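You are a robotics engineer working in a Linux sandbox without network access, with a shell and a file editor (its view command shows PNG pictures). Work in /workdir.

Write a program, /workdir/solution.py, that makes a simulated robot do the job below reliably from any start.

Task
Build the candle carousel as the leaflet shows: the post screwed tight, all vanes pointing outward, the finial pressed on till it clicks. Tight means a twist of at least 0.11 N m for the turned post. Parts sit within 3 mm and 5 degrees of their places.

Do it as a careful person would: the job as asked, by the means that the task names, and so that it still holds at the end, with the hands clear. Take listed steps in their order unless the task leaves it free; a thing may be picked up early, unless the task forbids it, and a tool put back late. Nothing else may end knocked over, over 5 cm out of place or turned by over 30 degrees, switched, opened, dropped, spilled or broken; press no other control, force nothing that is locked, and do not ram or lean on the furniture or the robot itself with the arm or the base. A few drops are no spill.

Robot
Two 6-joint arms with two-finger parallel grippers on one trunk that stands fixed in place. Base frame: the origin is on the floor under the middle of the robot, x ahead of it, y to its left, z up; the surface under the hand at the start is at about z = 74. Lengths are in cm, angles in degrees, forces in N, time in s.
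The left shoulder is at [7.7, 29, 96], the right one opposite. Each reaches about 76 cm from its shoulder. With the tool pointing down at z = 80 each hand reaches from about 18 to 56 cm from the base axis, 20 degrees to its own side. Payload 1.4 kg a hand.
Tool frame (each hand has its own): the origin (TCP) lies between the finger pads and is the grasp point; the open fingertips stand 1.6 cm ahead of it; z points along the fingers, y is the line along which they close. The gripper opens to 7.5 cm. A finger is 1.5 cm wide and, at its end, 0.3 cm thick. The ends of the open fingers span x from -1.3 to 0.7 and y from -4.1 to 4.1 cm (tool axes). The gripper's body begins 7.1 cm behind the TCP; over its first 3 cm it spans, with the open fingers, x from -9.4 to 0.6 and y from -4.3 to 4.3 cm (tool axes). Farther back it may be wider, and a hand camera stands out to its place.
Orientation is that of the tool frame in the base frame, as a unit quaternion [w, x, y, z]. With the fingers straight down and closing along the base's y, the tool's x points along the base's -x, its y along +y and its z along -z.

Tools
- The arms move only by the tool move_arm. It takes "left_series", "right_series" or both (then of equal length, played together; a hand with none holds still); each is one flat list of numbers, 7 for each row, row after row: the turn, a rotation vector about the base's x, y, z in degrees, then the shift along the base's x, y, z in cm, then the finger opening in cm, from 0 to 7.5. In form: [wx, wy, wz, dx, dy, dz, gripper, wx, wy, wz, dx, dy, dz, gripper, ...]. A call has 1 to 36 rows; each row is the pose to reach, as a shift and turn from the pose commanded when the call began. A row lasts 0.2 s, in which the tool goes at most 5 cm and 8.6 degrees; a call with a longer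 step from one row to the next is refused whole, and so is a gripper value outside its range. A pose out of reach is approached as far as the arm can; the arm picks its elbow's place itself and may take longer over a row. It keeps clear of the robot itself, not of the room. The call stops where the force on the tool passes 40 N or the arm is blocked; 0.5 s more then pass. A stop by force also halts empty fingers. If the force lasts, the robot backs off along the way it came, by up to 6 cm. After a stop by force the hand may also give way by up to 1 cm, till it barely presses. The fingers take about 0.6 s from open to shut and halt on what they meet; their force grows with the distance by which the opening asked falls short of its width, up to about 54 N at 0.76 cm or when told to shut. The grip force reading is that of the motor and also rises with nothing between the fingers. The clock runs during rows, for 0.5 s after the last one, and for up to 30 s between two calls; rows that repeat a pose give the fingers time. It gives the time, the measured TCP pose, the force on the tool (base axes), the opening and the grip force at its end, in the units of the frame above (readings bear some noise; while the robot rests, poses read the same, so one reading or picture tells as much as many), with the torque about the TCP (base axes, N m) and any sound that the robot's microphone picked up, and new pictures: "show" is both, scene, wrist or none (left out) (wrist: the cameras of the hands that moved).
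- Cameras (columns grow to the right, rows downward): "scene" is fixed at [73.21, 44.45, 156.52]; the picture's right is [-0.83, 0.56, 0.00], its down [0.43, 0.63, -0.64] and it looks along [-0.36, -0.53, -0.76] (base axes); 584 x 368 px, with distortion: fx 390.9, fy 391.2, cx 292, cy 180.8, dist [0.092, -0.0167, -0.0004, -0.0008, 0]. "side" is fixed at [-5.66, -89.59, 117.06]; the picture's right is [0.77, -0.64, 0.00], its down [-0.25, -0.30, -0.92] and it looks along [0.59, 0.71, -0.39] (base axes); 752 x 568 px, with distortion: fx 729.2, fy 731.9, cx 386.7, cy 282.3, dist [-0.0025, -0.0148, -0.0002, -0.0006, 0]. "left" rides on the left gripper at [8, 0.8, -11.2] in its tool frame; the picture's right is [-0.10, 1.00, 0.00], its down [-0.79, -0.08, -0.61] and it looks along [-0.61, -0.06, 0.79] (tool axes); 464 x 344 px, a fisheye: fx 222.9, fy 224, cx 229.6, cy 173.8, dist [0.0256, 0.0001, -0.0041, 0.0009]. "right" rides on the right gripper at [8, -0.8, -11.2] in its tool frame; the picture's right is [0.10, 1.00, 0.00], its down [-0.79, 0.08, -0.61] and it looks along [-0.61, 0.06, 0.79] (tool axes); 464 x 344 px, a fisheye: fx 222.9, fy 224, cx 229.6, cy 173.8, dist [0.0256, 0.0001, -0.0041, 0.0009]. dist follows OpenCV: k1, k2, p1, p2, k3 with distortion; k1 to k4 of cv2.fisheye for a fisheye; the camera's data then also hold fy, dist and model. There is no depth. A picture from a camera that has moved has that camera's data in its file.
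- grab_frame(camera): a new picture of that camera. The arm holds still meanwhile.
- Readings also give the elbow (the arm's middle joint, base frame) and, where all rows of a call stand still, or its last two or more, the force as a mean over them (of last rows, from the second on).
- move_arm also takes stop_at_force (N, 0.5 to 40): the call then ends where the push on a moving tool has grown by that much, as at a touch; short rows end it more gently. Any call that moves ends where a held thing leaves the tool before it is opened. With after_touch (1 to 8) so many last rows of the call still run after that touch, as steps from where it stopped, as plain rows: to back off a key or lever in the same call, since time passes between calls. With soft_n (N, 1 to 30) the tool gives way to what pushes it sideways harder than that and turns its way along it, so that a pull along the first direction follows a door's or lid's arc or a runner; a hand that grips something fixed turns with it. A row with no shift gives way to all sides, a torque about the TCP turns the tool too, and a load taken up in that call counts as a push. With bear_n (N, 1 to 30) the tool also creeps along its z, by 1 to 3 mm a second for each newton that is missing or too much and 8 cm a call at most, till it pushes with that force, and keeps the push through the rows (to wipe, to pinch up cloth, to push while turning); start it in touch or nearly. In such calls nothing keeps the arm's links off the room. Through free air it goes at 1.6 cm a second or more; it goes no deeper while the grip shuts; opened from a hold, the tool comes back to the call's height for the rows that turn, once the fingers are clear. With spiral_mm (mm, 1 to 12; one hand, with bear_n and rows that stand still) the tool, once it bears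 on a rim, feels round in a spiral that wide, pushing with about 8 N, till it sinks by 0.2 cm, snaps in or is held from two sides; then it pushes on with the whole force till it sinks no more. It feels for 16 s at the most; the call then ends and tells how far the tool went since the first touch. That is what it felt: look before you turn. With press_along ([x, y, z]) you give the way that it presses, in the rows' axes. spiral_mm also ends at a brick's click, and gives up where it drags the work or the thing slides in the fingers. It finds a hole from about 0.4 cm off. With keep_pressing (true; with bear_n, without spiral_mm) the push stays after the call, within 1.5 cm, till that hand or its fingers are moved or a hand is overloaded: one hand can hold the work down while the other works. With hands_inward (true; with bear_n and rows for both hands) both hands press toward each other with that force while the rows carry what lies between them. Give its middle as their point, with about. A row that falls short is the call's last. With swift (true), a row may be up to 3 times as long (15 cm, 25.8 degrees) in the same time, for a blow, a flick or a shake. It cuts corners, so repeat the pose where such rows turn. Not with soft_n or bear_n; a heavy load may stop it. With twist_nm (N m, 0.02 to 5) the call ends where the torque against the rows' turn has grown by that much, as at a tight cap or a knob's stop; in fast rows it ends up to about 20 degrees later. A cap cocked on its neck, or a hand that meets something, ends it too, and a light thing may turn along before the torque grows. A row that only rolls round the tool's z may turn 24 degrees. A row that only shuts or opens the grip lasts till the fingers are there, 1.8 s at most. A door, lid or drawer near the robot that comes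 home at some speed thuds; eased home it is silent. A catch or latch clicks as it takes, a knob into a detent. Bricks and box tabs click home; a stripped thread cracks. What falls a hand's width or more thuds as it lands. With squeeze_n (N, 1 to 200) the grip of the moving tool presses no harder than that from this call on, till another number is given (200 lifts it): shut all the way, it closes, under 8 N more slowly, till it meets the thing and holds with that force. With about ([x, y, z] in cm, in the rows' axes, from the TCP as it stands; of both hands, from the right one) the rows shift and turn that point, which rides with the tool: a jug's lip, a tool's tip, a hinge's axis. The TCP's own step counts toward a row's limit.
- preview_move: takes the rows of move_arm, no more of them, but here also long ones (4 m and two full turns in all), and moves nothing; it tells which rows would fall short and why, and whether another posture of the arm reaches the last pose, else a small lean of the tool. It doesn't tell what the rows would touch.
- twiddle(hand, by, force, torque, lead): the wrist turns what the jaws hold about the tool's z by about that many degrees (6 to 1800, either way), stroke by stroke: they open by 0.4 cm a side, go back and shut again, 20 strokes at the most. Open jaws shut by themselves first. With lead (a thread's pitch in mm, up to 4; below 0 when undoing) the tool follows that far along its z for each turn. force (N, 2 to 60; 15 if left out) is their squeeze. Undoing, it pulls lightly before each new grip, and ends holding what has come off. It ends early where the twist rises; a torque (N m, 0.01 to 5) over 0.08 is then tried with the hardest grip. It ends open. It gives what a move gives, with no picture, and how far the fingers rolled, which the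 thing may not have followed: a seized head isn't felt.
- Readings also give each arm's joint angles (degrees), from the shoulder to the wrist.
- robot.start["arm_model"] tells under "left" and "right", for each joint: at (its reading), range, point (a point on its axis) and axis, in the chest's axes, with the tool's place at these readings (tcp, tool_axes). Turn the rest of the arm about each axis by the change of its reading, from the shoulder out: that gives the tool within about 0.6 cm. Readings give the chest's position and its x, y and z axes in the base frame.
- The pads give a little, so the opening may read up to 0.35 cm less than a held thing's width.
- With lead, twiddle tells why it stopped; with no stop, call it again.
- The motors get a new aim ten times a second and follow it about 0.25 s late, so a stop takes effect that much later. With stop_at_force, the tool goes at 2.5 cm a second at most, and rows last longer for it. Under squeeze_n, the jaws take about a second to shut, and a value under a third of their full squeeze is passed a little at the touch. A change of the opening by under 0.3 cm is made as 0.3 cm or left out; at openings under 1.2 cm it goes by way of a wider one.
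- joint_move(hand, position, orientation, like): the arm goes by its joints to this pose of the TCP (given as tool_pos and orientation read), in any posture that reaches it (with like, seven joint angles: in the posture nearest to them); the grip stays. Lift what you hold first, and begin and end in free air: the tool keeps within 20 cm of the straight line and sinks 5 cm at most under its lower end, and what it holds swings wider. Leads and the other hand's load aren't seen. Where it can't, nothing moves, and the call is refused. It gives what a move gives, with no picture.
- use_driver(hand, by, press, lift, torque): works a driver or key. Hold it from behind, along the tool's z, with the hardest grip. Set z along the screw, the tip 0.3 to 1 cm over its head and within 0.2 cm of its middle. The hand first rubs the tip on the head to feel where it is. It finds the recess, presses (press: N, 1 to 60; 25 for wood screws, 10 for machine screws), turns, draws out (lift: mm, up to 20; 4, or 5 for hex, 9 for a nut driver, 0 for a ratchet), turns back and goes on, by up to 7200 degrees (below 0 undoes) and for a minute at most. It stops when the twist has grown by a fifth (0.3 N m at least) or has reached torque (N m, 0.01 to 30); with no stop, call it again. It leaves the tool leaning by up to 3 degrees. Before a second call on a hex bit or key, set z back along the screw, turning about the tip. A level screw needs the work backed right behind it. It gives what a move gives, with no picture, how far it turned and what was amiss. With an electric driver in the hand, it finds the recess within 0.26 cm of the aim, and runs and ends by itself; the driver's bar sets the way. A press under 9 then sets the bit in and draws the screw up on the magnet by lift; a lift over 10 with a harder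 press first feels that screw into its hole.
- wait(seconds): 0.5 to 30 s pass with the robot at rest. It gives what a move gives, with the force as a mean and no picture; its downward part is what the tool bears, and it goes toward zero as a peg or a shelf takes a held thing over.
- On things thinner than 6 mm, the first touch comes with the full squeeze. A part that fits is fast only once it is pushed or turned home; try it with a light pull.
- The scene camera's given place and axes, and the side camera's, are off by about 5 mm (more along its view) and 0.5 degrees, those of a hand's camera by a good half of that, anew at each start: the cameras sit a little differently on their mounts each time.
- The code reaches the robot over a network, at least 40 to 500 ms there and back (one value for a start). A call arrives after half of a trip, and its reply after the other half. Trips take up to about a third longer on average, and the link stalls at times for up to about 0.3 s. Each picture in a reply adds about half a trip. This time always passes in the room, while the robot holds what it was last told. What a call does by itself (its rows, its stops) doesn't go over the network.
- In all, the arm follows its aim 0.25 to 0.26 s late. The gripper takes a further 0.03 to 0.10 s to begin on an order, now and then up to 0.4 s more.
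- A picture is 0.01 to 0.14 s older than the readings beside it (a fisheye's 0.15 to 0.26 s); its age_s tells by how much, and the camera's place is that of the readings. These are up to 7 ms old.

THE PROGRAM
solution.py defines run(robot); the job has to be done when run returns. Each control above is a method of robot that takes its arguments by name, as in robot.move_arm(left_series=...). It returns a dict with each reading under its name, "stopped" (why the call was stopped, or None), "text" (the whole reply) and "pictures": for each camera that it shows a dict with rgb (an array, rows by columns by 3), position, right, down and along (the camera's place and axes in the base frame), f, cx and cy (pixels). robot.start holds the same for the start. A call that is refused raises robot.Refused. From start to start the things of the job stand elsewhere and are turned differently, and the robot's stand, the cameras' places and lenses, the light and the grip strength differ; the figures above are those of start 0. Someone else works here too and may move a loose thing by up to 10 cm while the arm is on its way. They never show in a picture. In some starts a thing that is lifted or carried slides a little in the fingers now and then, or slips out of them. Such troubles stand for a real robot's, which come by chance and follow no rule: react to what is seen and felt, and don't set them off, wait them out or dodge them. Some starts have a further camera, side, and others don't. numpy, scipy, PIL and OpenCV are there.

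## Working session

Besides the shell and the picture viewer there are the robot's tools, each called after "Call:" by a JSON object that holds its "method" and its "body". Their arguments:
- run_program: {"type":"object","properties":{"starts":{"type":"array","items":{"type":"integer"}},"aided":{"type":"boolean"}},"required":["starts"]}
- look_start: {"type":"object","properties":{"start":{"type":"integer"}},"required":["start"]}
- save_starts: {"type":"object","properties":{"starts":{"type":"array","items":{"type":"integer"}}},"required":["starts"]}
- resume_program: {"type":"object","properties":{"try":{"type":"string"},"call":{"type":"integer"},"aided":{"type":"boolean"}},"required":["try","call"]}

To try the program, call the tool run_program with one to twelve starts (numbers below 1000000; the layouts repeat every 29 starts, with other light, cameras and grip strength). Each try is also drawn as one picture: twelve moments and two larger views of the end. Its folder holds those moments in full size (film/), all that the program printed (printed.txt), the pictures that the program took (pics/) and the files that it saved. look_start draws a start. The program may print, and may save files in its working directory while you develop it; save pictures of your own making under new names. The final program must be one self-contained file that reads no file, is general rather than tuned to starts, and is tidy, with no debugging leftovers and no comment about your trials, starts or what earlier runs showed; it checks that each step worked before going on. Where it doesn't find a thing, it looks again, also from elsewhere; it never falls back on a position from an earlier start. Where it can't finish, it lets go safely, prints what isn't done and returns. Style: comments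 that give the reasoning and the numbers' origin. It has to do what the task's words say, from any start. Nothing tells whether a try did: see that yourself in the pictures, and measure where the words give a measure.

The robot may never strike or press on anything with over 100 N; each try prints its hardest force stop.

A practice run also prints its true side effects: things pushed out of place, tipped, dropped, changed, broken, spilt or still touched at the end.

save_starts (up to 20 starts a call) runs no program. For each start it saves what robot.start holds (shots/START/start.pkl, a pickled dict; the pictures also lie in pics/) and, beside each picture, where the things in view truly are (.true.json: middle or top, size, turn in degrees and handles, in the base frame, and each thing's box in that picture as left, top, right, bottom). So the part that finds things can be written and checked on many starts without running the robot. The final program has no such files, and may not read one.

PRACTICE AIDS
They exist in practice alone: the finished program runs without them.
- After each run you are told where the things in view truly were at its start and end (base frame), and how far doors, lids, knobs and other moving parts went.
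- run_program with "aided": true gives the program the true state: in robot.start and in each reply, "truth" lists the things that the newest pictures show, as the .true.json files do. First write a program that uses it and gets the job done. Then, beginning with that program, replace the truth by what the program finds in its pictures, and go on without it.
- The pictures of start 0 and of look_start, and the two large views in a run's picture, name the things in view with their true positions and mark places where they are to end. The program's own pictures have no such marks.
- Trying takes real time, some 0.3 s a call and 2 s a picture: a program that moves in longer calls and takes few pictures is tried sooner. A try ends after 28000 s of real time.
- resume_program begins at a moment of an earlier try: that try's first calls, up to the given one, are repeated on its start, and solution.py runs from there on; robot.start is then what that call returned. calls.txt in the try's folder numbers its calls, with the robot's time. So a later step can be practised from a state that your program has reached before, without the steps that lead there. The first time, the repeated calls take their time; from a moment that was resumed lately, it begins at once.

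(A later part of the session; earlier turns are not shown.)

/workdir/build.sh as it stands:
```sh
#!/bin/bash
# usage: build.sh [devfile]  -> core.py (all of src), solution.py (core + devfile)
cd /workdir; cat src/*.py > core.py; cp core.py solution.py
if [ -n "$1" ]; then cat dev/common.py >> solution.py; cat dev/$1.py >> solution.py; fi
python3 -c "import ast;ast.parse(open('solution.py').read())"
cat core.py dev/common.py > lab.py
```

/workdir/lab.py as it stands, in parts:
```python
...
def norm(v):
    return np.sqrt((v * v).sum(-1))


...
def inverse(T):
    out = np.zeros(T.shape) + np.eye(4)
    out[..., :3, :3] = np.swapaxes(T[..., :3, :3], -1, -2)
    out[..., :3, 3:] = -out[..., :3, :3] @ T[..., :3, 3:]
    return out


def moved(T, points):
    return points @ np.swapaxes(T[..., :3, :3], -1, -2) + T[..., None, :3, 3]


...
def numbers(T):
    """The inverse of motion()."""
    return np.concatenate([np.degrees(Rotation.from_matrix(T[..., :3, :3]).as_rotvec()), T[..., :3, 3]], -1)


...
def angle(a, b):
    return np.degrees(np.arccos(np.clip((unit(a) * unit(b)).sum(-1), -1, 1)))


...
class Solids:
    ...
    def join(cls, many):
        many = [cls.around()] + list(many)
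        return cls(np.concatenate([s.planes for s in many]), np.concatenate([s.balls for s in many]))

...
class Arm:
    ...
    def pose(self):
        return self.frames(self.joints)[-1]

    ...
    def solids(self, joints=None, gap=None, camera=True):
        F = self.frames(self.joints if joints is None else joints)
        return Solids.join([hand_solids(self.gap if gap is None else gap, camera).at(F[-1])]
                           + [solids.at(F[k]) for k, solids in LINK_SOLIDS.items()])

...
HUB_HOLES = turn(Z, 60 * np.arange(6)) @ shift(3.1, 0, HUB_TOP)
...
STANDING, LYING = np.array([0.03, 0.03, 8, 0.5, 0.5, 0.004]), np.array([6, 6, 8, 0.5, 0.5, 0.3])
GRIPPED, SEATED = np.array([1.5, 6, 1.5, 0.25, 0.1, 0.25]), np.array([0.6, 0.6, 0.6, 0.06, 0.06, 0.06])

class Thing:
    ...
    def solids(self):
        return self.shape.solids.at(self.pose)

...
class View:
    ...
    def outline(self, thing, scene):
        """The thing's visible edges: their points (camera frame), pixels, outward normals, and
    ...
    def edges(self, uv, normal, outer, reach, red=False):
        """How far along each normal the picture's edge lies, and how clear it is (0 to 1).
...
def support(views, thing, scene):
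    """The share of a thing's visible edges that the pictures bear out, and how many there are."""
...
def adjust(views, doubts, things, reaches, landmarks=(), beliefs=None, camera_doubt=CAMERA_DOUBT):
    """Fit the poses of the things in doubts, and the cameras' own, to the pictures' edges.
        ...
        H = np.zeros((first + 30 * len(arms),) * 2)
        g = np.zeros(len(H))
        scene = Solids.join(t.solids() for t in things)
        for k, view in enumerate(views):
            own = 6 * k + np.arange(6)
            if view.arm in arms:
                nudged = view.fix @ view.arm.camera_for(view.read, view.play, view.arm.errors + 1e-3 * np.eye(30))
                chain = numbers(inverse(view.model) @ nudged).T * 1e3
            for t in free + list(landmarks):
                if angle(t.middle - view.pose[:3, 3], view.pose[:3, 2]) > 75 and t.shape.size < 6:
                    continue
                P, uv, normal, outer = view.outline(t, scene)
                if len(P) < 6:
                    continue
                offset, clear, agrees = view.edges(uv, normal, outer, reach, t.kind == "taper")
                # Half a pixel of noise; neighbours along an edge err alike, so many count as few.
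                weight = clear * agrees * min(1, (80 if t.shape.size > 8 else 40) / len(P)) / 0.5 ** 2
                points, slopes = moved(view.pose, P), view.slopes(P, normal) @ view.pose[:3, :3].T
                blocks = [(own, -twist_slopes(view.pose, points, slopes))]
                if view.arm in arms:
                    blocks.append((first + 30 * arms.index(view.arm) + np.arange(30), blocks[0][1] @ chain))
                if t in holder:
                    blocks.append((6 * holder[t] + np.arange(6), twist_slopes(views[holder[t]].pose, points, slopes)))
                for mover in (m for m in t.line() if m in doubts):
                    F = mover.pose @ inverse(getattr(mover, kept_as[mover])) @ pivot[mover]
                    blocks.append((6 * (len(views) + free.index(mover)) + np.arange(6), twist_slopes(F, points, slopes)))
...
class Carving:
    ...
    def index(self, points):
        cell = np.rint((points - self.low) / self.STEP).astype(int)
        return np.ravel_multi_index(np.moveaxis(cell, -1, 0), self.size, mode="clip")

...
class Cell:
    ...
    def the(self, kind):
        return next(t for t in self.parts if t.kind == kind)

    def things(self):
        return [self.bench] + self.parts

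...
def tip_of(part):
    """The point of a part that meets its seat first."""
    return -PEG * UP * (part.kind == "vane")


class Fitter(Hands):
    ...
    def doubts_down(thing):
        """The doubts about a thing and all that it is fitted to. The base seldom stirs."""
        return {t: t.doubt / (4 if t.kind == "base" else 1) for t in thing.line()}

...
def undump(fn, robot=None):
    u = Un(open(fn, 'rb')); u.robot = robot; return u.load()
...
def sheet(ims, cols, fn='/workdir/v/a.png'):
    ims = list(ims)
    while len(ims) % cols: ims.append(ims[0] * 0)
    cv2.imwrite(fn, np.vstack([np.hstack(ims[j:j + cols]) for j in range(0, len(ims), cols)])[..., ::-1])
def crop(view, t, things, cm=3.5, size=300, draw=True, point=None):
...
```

```bash
cd /workdir; sed -n 140,232p src/60_cell.py; cat runs/024_start0/trace.txt | head -60; ls runs/024_start0/m
```

```text
        def leg(a, b):
            q = a + np.linspace(0, 1, int(np.abs(b - a) @ SWEEP / 1.5) + 2)[:, None] * (b - a)
            room = self.room(arm, q, scene, load=load)
            need = np.minimum((end_room + 0.12 * np.abs(q[:, None] - ends) @ SWEEP).min(1), BERTH)
            return (q, room) if (room >= need).all() else None

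        T = arm.frames(ends)[-1]
        vias = [arm.solve(shift(z=z) @ T @ shift(z=-back)) for z, back in ((4, 0), (9, 0), (15, 0), (0, 5), (6, 7))]
        vias += [ends - [0, lift, 0, 0, 0, 0] for lift in (10, 22, 35)]
        nodes, legs = ends, {}
        for extra in (np.zeros((0, 6)), np.vstack(vias + [REST]), 60, 150):
            if np.isscalar(extra):
                extra = np.vstack(vias)[self.random.integers(2 * len(vias), size=extra)] + self.random.normal(0, 16, (extra, 6))
            extra = extra[spare_range(extra) > 0]
            if len(extra):
                nodes = np.vstack([nodes, extra[self.room(arm, extra, scene, load=load) > BERTH]])
            cost = cdist(nodes * SWEEP, nodes * SWEEP) + 3
            for _ in range(40):
                for pair in (pair for pair, found in legs.items() if found is None):
                    cost[pair] = 0
                came_from, chain = dijkstra(cost, indices=0, return_predecessors=True)[1], [1]
                while chain[0] > 0:
                    chain.insert(0, came_from[chain[0]])
                if chain[0] < 0:
                    break
                for pair in zip(chain, chain[1:]):
                    if pair not in legs:
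                        legs[pair] = leg(*nodes[list(pair)])
                    if legs[pair] is None:
                        break
                else:
                    return self.paced(*(np.concatenate([legs[p][k] for p in zip(chain, chain[1:])]) for k in (0, 1)), load)
        return None

    @staticmethod
    def paced(q, room, load):
        """Rows along a way: the lagging joints cut corners, so they are short where room is scarce."""
        gone = np.r_[0, np.cumsum(np.abs(np.diff(q, axis=0)) @ SWEEP + 1e-9)]
        stride = np.minimum(0.8 + 2.0 * np.maximum(ndimage.minimum_filter1d(room, 7), 0), 7 if load is None else 5)
        stride = np.minimum(stride, np.minimum(2 + gone, 0.8 + 0.6 * (gone[-1] - gone)))
        rows = np.r_[0, np.cumsum(np.diff(gone) / stride[1:])]
        at = np.linspace(0, rows[-1], int(rows[-1]) + 2)[1:]
        return np.stack([np.interp(at, rows, angles) for angles in q.T], -1)

    def travel(self, arm, goal, but=()):
        """Go to these joint angles by a free way. Tells whether there was one."""
        path = self.route(arm, goal, self.obstacles(arm, but))
        if path is None:
            return False
        self.follow(arm, path)
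        if np.abs(arm.joints - goal) @ SWEEP > 6:
            raise Failed(f"the {arm.name} arm fell short of its goal")
        return True

    def rest(self, arm):
        if np.abs(arm.joints - REST) @ SWEEP > 5 and not self.travel(arm, REST):
            raise Failed(f"the {arm.name} arm has no free way back")

    # ----- looking -----

    def snap(self, arm):
        picture = self.robot.grab_frame(camera=arm.name)["pictures"][arm.name]
        return View(picture, arm, self.other(arm))

    def in_sight(self, cameras, points):
        """What each camera pose tells of each point, if that lies where the hand leaves the picture free."""
        P = moved(inverse(cameras), points)
        uv = self.lens.project(P)
        across, down = np.moveaxis((uv - self.lens.centre) / self.lens.focal, -1, 0)
        free = self.lens.framed(P, uv, 30) & ((down < -0.15) | (np.abs(across) > 0.62 + 0.7 * down))
        return tells_of(points - cameras[:, None, :3, 3]) * free[..., None, None]

    def viewpoint(self, arm, points, known, distance, unhidden=None, shun=()):
        """Move the arm's camera to where it adds most to what is known of the points.

        known holds an information matrix for each point and is brought up to date. With unhidden,
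        solids, a point counts only where these leave it in sight; such looks are hard to come by,
        so the picture's sides are tried too, and the best are refined. shun is kept clear of."""
        draw, scene = self.random.uniform, Solids.join([self.obstacles(arm), *shun])
        floor = known + 0.02 * np.eye(3)

        def sees(cameras):
            if unhidden is None:
                return np.ones((len(cameras), len(points)))
            return np.reshape([~unhidden.hide(points, eye) for eye in cameras[:, :3, 3]], (-1, len(points)))

        def drawn(count, across, down):
            eyes = (shift(*points[self.random.integers(len(points), size=700)].T) @ turn(Z, draw(0, 360, 700))
                    @ turn(Y, draw(5, 82, 700)) @ shift(z=draw(*distance, 700)) @ turn(X, 180))
            chance = sees(eyes).mean(1) ** 2 + 1e-9
            eyes = eyes[self.random.choice(len(eyes), count, p=chance / chance.sum())] @ turn(Z, draw(0, 360, count))
            return arm.solve(eyes @ turn(Y, draw(*across, count)) @ turn(X, draw(*down, count)) @ inverse(arm.camera))
[624 251s] pick vane right 4 [ 33.8 -53.3  75.8] 33
[626 255s] look [('vane', (0.87), ([0.  , 0.01, 0.15]))]
[628 257s] look [('vane', (0.77), ([-0.01,  0.01,  0.  ]))]
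[633 262s] closed 1.9 1.22 [ 0.39  0.6   0.33  0.17 -0.09  0.12]
[635 264s] look [('vane', (0.81), ([-0.07, -0.14,  0.07]))]
[637 272s] watch [-13.71   6.74   5.86]
[639 274s] look [('vane', (0.69), ([ 0.23,  0.06, -0.16])), ('hub', (0.78), ([ 0.  , -0.02,  0.01])), ('post', (0.77), ([-0.  , -0.02, -0.02])), ('base', (0.85), ([-0.04,  0.  , -0.  ]))]
[639 274s] off [0.12 0.2  2.33] [1.59 0.22 0.05]
[641 276s] trim 0.4914164977700253
[643 277s] look [('vane', (0.54), ([-0.2 ,  0.08, -0.01])), ('hub', (0.75), ([-0.  , -0.03, -0.01])), ('post', (0.8), ([ 0.  , -0.02, -0.02])), ('base', (0.85), ([-0., -0., -0.]))]
[643 277s] off [-0.11 -0.2   1.66] [-1.37 -1.25  0.71]
[646 281s] trim 2.7446715101660857
[648 283s] look [('vane', (0.51), ([-0.14,  0.08, -0.  ])), ('hub', (0.76), ([ 0.02,  0.  , -0.  ])), ('post', (0.78), ([ 0.01,  0.01, -0.01])), ('base', (0.84), ([ 0.01,  0.  , -0.  ]))]
[648 283s] off [-0.15 -0.25  1.8 ] [-0.95 -1.49  1.53]
[651 290s] trim 2.2247285091695086
[654 294s] look [('vane', (0.47), ([-0.19,  0.01, -0.03])), ('hub', (0.8), ([-0.05,  0.06,  0.01])), ('post', (0.8), ([-0.03,  0.01,  0.  ])), ('base', (0.83), ([-0.03, -0.  , -0.  ]))]
[654 294s] off [-0.18 -0.3   1.55] [-1.04 -2.57 -4.84]
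[657 299s] look [('vane', (0.38), ([-0.05,  0.16,  0.08])), ('hub', (0.76), ([ 0.  ,  0.02, -0.04])), ('post', (0.76), ([ 0.05, -0.02, -0.02])), ('base', (0.82), ([ 0.02, -0.  , -0.  ]))]
[657 299s] off [-0.07 -0.04  1.9 ] [-0.47  3.81  1.18]
[660 303s] trim 0.8667467140793584
[662 304s] look [('vane', (0.4), ([-0.  , -0.05,  0.06])), ('hub', (0.79), ([-0.01, -0.03,  0.01])), ('post', (0.75), ([-0.01, -0.  ,  0.01])), ('base', (0.82), ([-0.01, -0.02, -0.  ]))]
[662 304s] off [ 0.02 -0.07  1.83] [-2.22  1.87 -1.01]
[665 310s] look [('vane', (0.39), ([ 0.03, -0.05,  0.03])), ('hub', (0.78), ([ 0.02, -0.  ,  0.02])), ('post', (0.75), ([-0.01,  0.01,  0.01])), ('base', (0.88), ([ 0.01, -0.  , -0.  ]))]
[665 310s] off [-0.03 -0.03  1.72] [ 2.51 -2.76 -1.77]
[668 315s] look [('vane', (0.42), ([ 0.11,  0.03, -0.06])), ('hub', (0.79), ([-0.01,  0.01, -0.02])), ('post', (0.73), ([ 0.02, -0.02, -0.01])), ('base', (0.84), ([0.  , 0.01, 0.  ]))]
[668 315s] off [ 0.07 -0.05  1.74] [-0.07  1.87 -1.85]
[670 318s] trim 0.8510445319496778
[672 320s] look [('vane', (0.44), ([-0.01, -0.08, -0.03])), ('hub', (0.79), ([ 0.02, -0.04,  0.01])), ('post', (0.77), ([-0.02, -0.  ,  0.01])), ('base', (0.84), ([-0.  , -0.02, -0.  ]))]
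[672 320s] off [-0.07 -0.07  1.69] [ 1.37 -1.23 -0.65]
[675 325s] trim 3.8899275163174707
[677 326s] look [('vane', (0.41), ([0.14, 0.04, 0.01])), ('hub', (0.77), ([-0.01,  0.02,  0.01])), ('post', (0.77), ([0.02, 0.  , 0.01])), ('base', (0.85), ([ 0.02,  0.  , -0.  ]))]
[677 326s] off [0.02 0.32 1.8 ] [ 1.73 -3.22 -1.87]
[680 333s] trim 2.665996848733121
[683 338s] look [('vane', (0.41), ([-0.12, -0.  ,  0.02])), ('hub', (0.79), ([-0.02,  0.  , -0.  ])), ('post', (0.77), ([-0.02, -0.  , -0.  ])), ('base', (0.85), ([-0.03, -0.  ,  0.  ]))]
[683 338s] off [-0.01 -0.03  1.68] [-2.49  2.08 -6.54]
[686 345s] look [('vane', (0.44), ([0.04, 0.02, 0.03])), ('hub', (0.79), ([-0.  , -0.02,  0.03])), ('post', (0.76), ([-0.01, -0.01,  0.01])), ('base', (0.88), ([ 0.02, -0.  ,  0.  ]))]
[686 345s] off [-0.06  0.01  1.68] [-0.02  0.86 -4.35]
[689 353s] trim 2.0300647210472977
[691 355s] look [('vane', (0.49), ([-0.09,  0.05,  0.05])), ('hub', (0.8), ([0.  , 0.01, 0.01])), ('post', (0.75), ([ 0.01, -0.01, -0.  ])), ('base', (0.9), ([-0.01, -0.01,  0.  ]))]
[691 355s] off [-0.12 -0.09  1.69] [-0.05 -0.52 -2.34]
[694 363s] trim 1.8090138185178795
[696 365s] look [('vane', (0.48), ([-0.04,  0.03,  0.04])), ('hub', (0.82), ([ 0.02, -0.  , -0.02])), ('post', (0.76), ([ 0.02,  0.  , -0.02])), ('base', (0.88), ([ 0.  ,  0.01, -0.  ]))]
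[696 365s] off [-0.13 -0.09  1.72] [-0.47 -0.26 -3.28]
[699 372s] trim 2.4368464827459135
[702 377s] look [('vane', (0.53), ([-0.1 ,  0.02,  0.06])), ('hub', (0.72), ([-0.01,  0.02,  0.02])), ('post', (0.78), ([-0.01,  0.01,  0.01])), ('base', (0.87), ([0.01, 0.01, 0.  ]))]
[702 377s] off [-0.16  0.47  1.74] [3.78 0.69 3.91]
[705 383s] look [('vane', (0.49), ([ 0.07,  0.04, -0.01])), ('hub', (0.72), ([ 0.02, -0.01,  0.01])), ('post', (0.77), ([ 0.  , -0.01, -0.  ])), ('base', (0.88), ([ 0.01, -0.01,  0.  ]))]
[705 383s] off [-0.25  0.22  1.75] [-1.9   1.66 -0.78]
[708 391s] trim 0.8093929739347416
[710 393s] look [('vane', (0.45), ([-0.16,  0.14,  0.02])), ('hub', (0.8), ([-0.01,  0.  , -0.01])), ('post', (0.8), ([-0.01, -0.  , -0.01])), ('base', (0.9), ([-0.02, -0.01,  0.  ]))]
[710 393s] off [-0.18 -0.14  1.8 ] [ 3.48 -0.65 -0.63]
[713 401s] trim 1.1070127157934095
[715 403s] look [('vane', (0.44), ([-0.12,  0.08,  0.02])), ('hub', (0.8), ([ 0.02,  0.01, -0.  ])), ('post', (0.77), ([ 0.02,  0.02, -0.01])), ('base', (0.87), ([0.03, 0.01, 0.  ]))]
[715 403s] off [-0.12 -0.1   1.81] [-0.17 -1.18 -2.29]
[718 411s] trim 1.195188392880003
[721 417s] look [('vane', (0.45), ([-0.15,  0.  ,  0.11])), ('hub', (0.81), ([-0.03,  0.03,  0.03])), ('post', (0.79), ([-0.  ,  0.  ,  0.02])), ('base', (0.85), ([-0.01,  0.01, -0.  ]))]
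[721 417s] off [-0.08 -0.09  1.87] [ 2.06  0.25 -6.49]
[724 423s] look [('vane', (0.53), ([ 0.06,  0.13, -0.07])), ('hub', (0.8), ([ 0.02, -0.03, -0.01])), ('post', (0.77), ([ 0.01, -0.01, -0.01])), ('base', (0.87), ([ 0.  , -0.02,  0.  ]))]
[724 423s] off [-0.14 -0.02  1.87] [ 2.79 -1.52 -2.75]
[727 432s] trim 1.5745361602916397
639.pkl
643.pkl
648.pkl
654.pkl
657.pkl
662.pkl
665.pkl
668.pkl
672.pkl
677.pkl
683.pkl
686.pkl
691.pkl
696.pkl
702.pkl
705.pkl
710.pkl
715.pkl
721.pkl
724.pkl
729.pkl
734.pkl
```

View /workdir/runs/024_start0/shots.png

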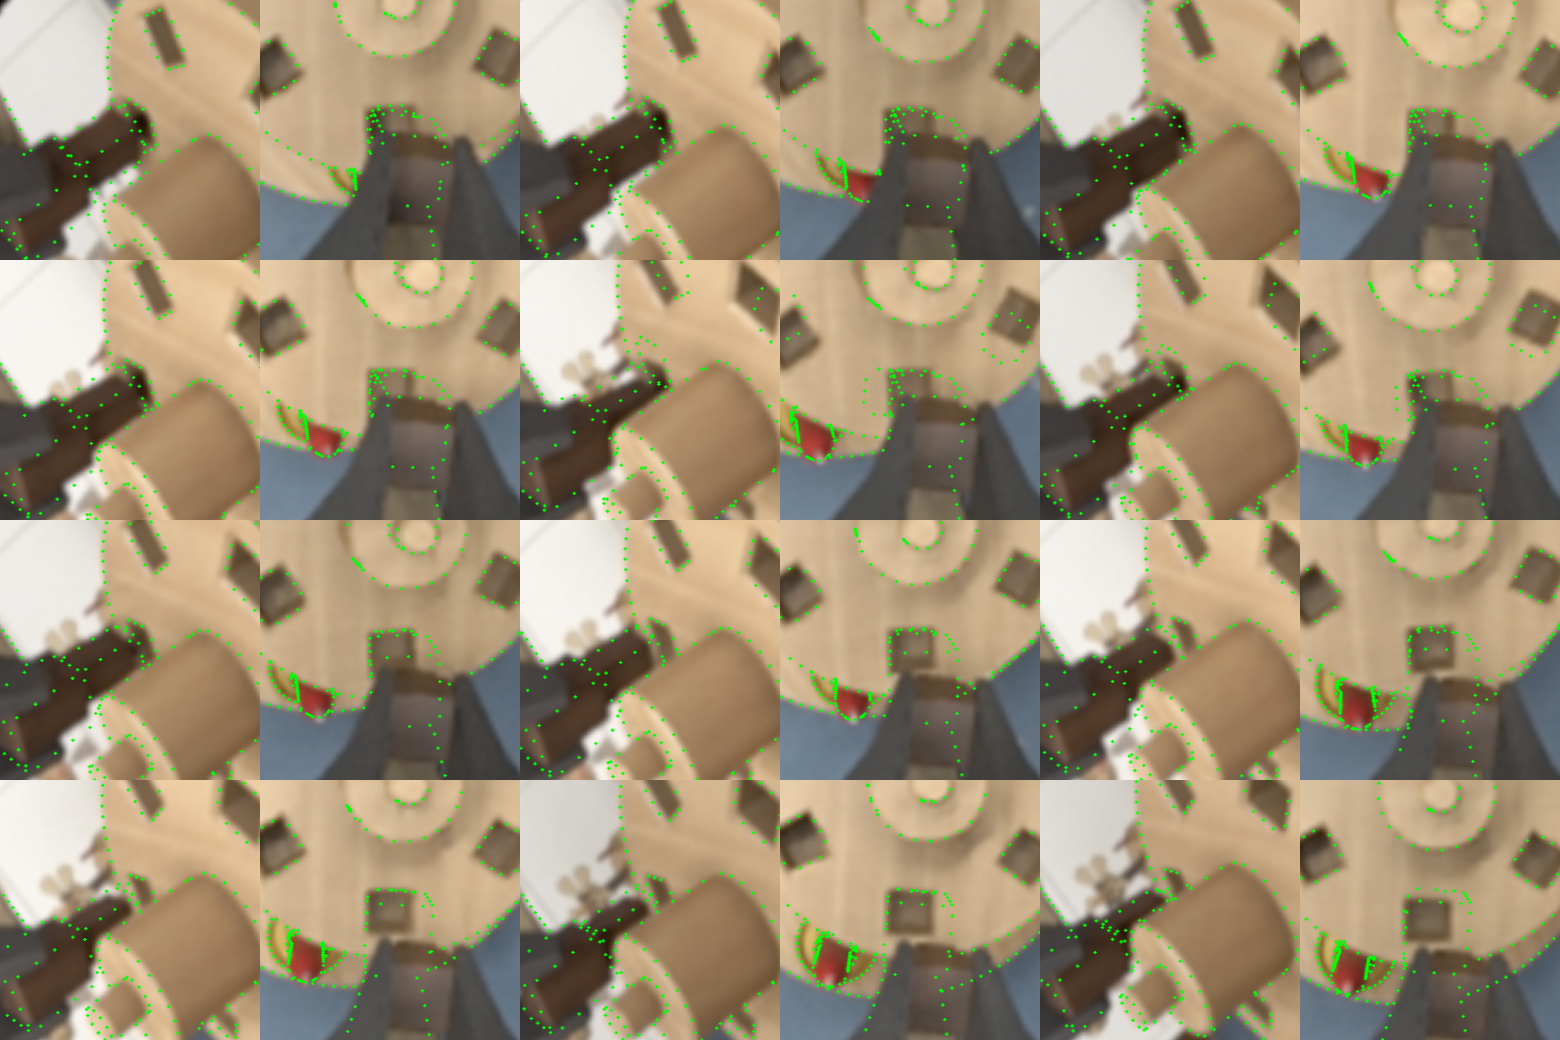

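```bash
cd /workdir; ./build.sh a8 >/dev/null; cat > t40.py <<'E'
from lab import *
ims=[]
for n in sys.argv[2:]:
    c=undump(f'runs/{sys.argv[1]}/m/{n}.pkl')
    arm=[a for a in c.arms if a.held][0]; p=arm.held
    print(n,'in_hand-anchor',numbers(p.in_hand@inverse(p.anchor)),'slips',[v.slip for v in c.views],'fix',numbers(inverse(arm.pose)@arm.fix@inverse(arm.fix)@arm.pose)[:1], arm.gap, c.views[0].gap,c.views[1].gap)
    for v in c.views:
        ims.append(crop(v,p,c.things(),5,400,'all',p.pose[:3,3])); ims.append(crop(v,p,c.things(),5,400,False,p.pose[:3,3]))
sheet(ims,4)
E
OMP_NUM_THREADS=1 python t40.py 024_start0 639 643 648
```

```text
639 in_hand-anchor [-0.3  -2.38  1.1  -0.06 -0.03  0.22] slips [array([-0.07, -0.11,  0.21,  0.05, -0.07, -0.1 ]), array([ 0.17, -0.01, -0.01,  0.19,  0.02, -0.05])] fix [-0.] 1.22 3.0 1.22
643 in_hand-anchor [ 0.79 -3.39  0.25  0.16 -0.18  0.27] slips [array([-0.1 ,  0.06, -0.06, -0.04, -0.02, -0.03]), array([-0.1 , -0.1 ,  0.07,  0.02,  0.02,  0.05])] fix [-0.] 1.22 3.0 1.22
648 in_hand-anchor [ 0.9  -3.07 -0.64  0.25 -0.32  0.27] slips [array([-0.06,  0.04,  0.04, -0.01, -0.02, -0.  ]), array([ 0.05, -0.03,  0.07,  0.02, -0.01,  0.02])] fix [0.] 1.22 3.0 1.22
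```

View /workdir/v/a.png

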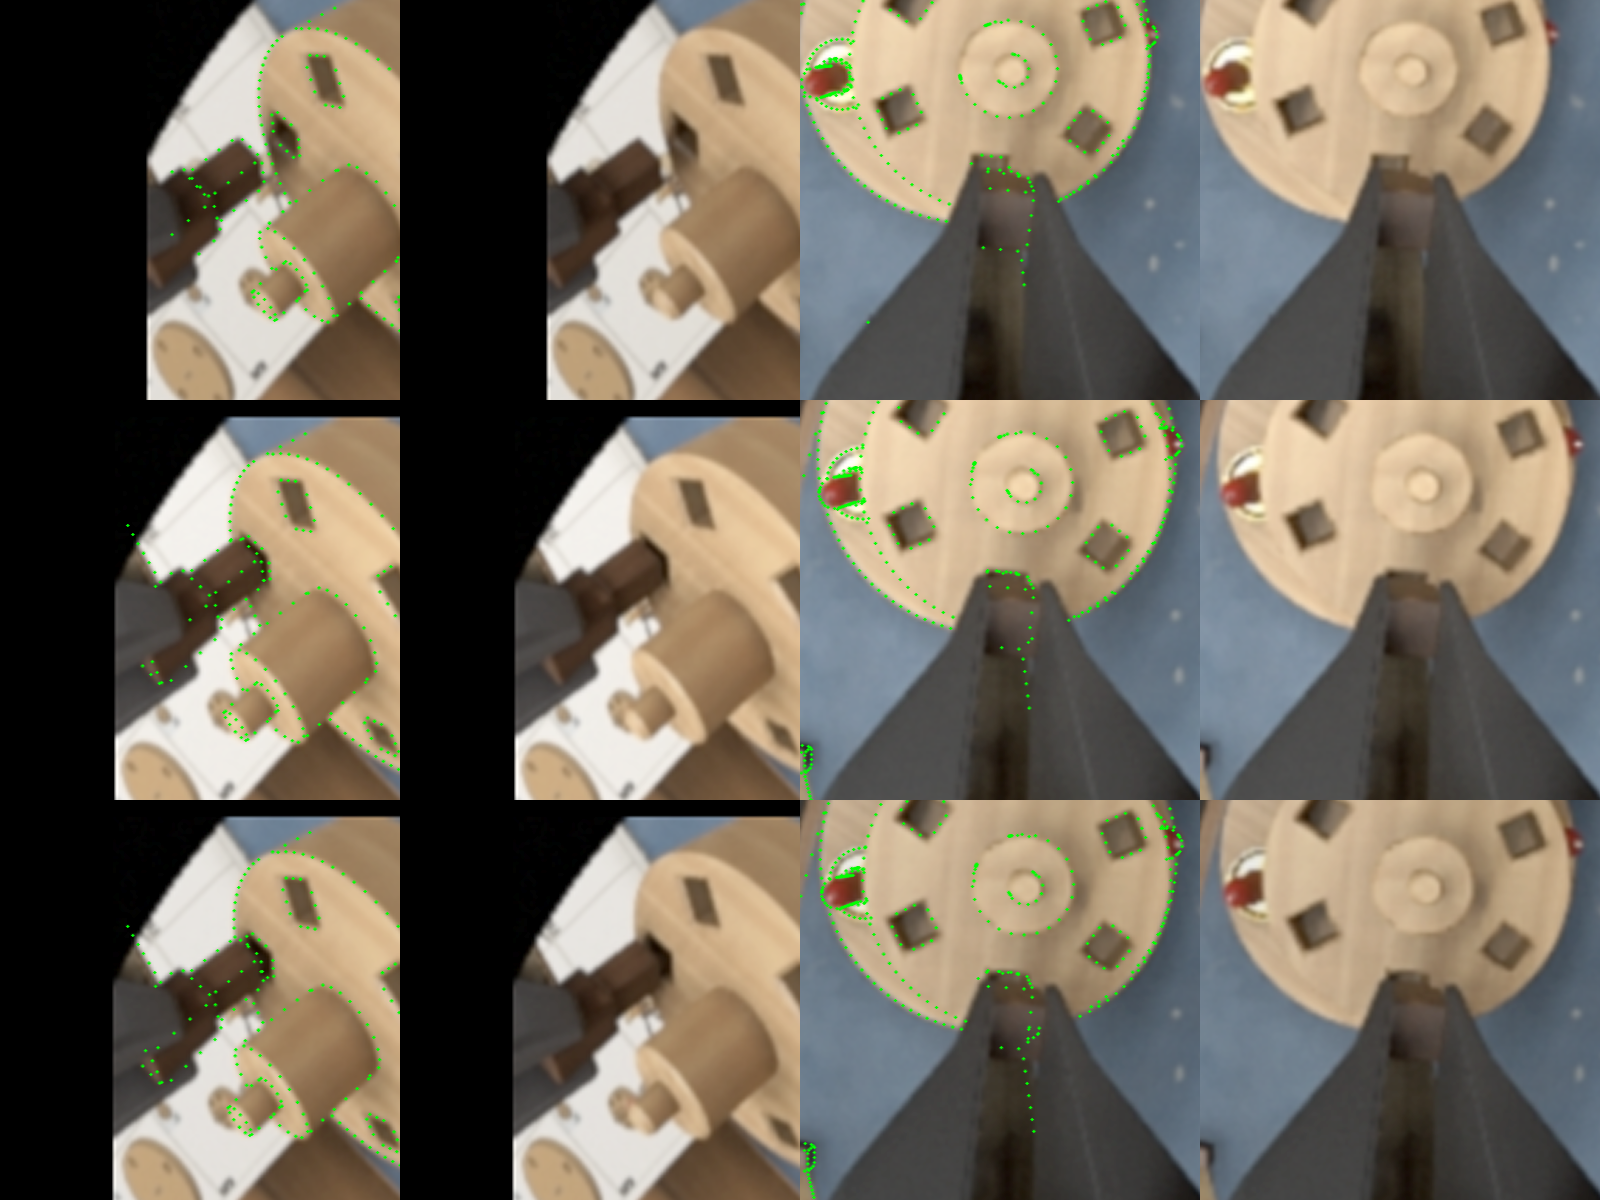

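```bash
cd /workdir; python - <<'E'
import re
p='src/50_vision.py'; s=open(p).read()
old=s[s.index("            for t in free + list(landmarks):\n"):s.index("                points, slopes = moved(view.pose, P)")]
new='''            outlines = {t: view.outline(t, scene) for t in free + list(landmarks)
                        if t.shape.size > 6 or angle(t.middle - view.pose[:3, 3], view.pose[:3, 2]) < 75}
            for t, (P, uv, normal, outer) in outlines.items():
                if len(P) < 6:
                    continue
                offset, clear, agrees = view.edges(uv, normal, outer, reach, t.kind == "taper")
                # Half a pixel of noise; neighbours along an edge err alike, so many count as few.
                weight = clear * agrees * min(1, (80 if t.shape.size > 8 else 40) / len(P)) / 0.5 ** 2
                for rival in (r for r in outlines if (r in holder) != (t in holder) and len(outlines[r][0])):
                    # Where a held part's edge runs close by another, the two are easily mixed up.
                    close = (cdist(uv, outlines[rival][1]) < 4.5) & (np.abs(normal @ outlines[rival][2].T) > 0.8)
                    weight[close.any(1)] *= 0.05
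'''
s=s.replace(old,new); open(p,'w').write(s)
p='src/40_shapes.py'; s=open(p).read()
s=s.replace("GRIPPED, SEATED = np.array([1.5, 6, 1.5, 0.25, 0.1, 0.25]), np.array([0.6, 0.6, 0.6, 0.06, 0.06, 0.06])",
"GRIPPED, GAUGED = np.array([0.8, 6, 0.8, 0.25, 0.012, 0.25]), np.array([0.2, 0.3, 0.2, 0.01, 0.005, 0.01])\nSEATED = np.array([0.6, 0.6, 0.6, 0.06, 0.06, 0.06])")
open(p,'w').write(s)
E
./build.sh a8 >/dev/null; cat > t41.py <<'E'
from lab import *
ims=[]; G=None
for n in sys.argv[2:]:
    c=undump(f'runs/{sys.argv[1]}/m/{n}.pkl')
    arm=[a for a in c.arms if a.held][0]; p=arm.held; hub=c.the('hub')
    p.in_hand=p.anchor if G is None else G
    if G is not None: p.anchor=G
    d={p:GRIPPED if G is None else GAUGED,**c.doubts_down(hub)}
    marks=[t for t in c.things() if t not in d]
    adjust(c.views,d,c.things(),(6,4,3,2),marks)
    sc=Solids.join(t.solids() for t in c.things())
    holes=hub.pose@HUB_HOLES; tip=moved(p.pose,tip_of(p)[None])[0]; h=holes[np.argmin(norm(holes[:,:3,3]-tip))]
    print(n,'in_hand-anchor',numbers(p.in_hand@inverse(p.anchor)),'sup',[np.round(support([v],p,sc),2) for v in c.views],'tip',moved(inverse(h),tip[None])[0],numbers(inverse(h)@p.pose)[:3],[v.slip for v in c.views])
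    if G is None: G=p.in_hand
    for v in c.views:
        ims.append(crop(v,p,c.things(),3,400,'all',tip))
sheet(ims,4)
E
OMP_NUM_THREADS=1 python t41.py 024_start0 639 643 648 654 657 662
```

```text
639 in_hand-anchor [ 0.17 -2.06  0.48 -0.11 -0.    0.27] sup [array([ 0.72, 28.  ]), array([ 0.6, 22.2])] tip [0.13 0.2  0.89] [1.32 0.47 0.75] [array([-0.04, -0.08,  0.2 ,  0.02, -0.06, -0.11]), array([ 0.11,  0.01, -0.08,  0.2 ,  0.03, -0.11])]
643 in_hand-anchor [ 0.02 -0.13  0.01 -0.   -0.   -0.  ] sup [array([ 0.65, 39.6 ]), array([ 0.34, 22.2 ])] tip [0.06 0.01 0.19] [-0.97 -0.27  0.31] [array([-0.11,  0.09, -0.07, -0.07, -0.03, -0.04]), array([-0.18, -0.09, -0.01,  0.04,  0.02, -0.  ])]
648 in_hand-anchor [ 0.04 -0.19  0.01 -0.   -0.    0.  ] sup [array([ 0.64, 40.6 ]), array([ 0.44, 22.2 ])] tip [0.13 0.09 0.28] [-0.63 -0.76  0.22] [array([-0.05,  0.08,  0.04, -0.04, -0.02, -0.01]), array([-0.02, -0.02,  0.01,  0.04, -0.01, -0.02])]
654 in_hand-anchor [ 0.05 -0.12  0.02 -0.   -0.    0.  ] sup [array([ 0.59, 42.6 ]), array([ 0.64, 22.2 ])] tip [0.22 0.17 0.07] [ 1.08 -2.14 -5.49] [array([ 0.07,  0.  , -0.03, -0.03, -0.  , -0.05]), array([-0.1 , -0.06, -0.28, -0.02,  0.01, -0.01])]
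657 in_hand-anchor [ 0.02 -0.12  0.01 -0.   -0.   -0.  ] sup [array([ 0.69, 42.6 ]), array([ 0.65, 22.2 ])] tip [0.47 0.5  0.32] [ 1.65  3.65 -0.86] [array([ 0.02,  0.03,  0.02, -0.04,  0.  ,  0.02]), array([ 0.06,  0.03,  0.02,  0.03,  0.03, -0.05])]
662 in_hand-anchor [ 0.03 -0.11  0.01 -0.   -0.    0.  ] sup [array([ 0.59, 43.6 ]), array([ 0.63, 22.2 ])] tip [0.59 0.52 0.21] [ 1.49  0.14 -2.7 ] [array([-0.03,  0.  ,  0.01, -0.03, -0.01, -0.03]), array([-0.15,  0.03, -0.09,  0.02,  0.01, -0.02])]
```

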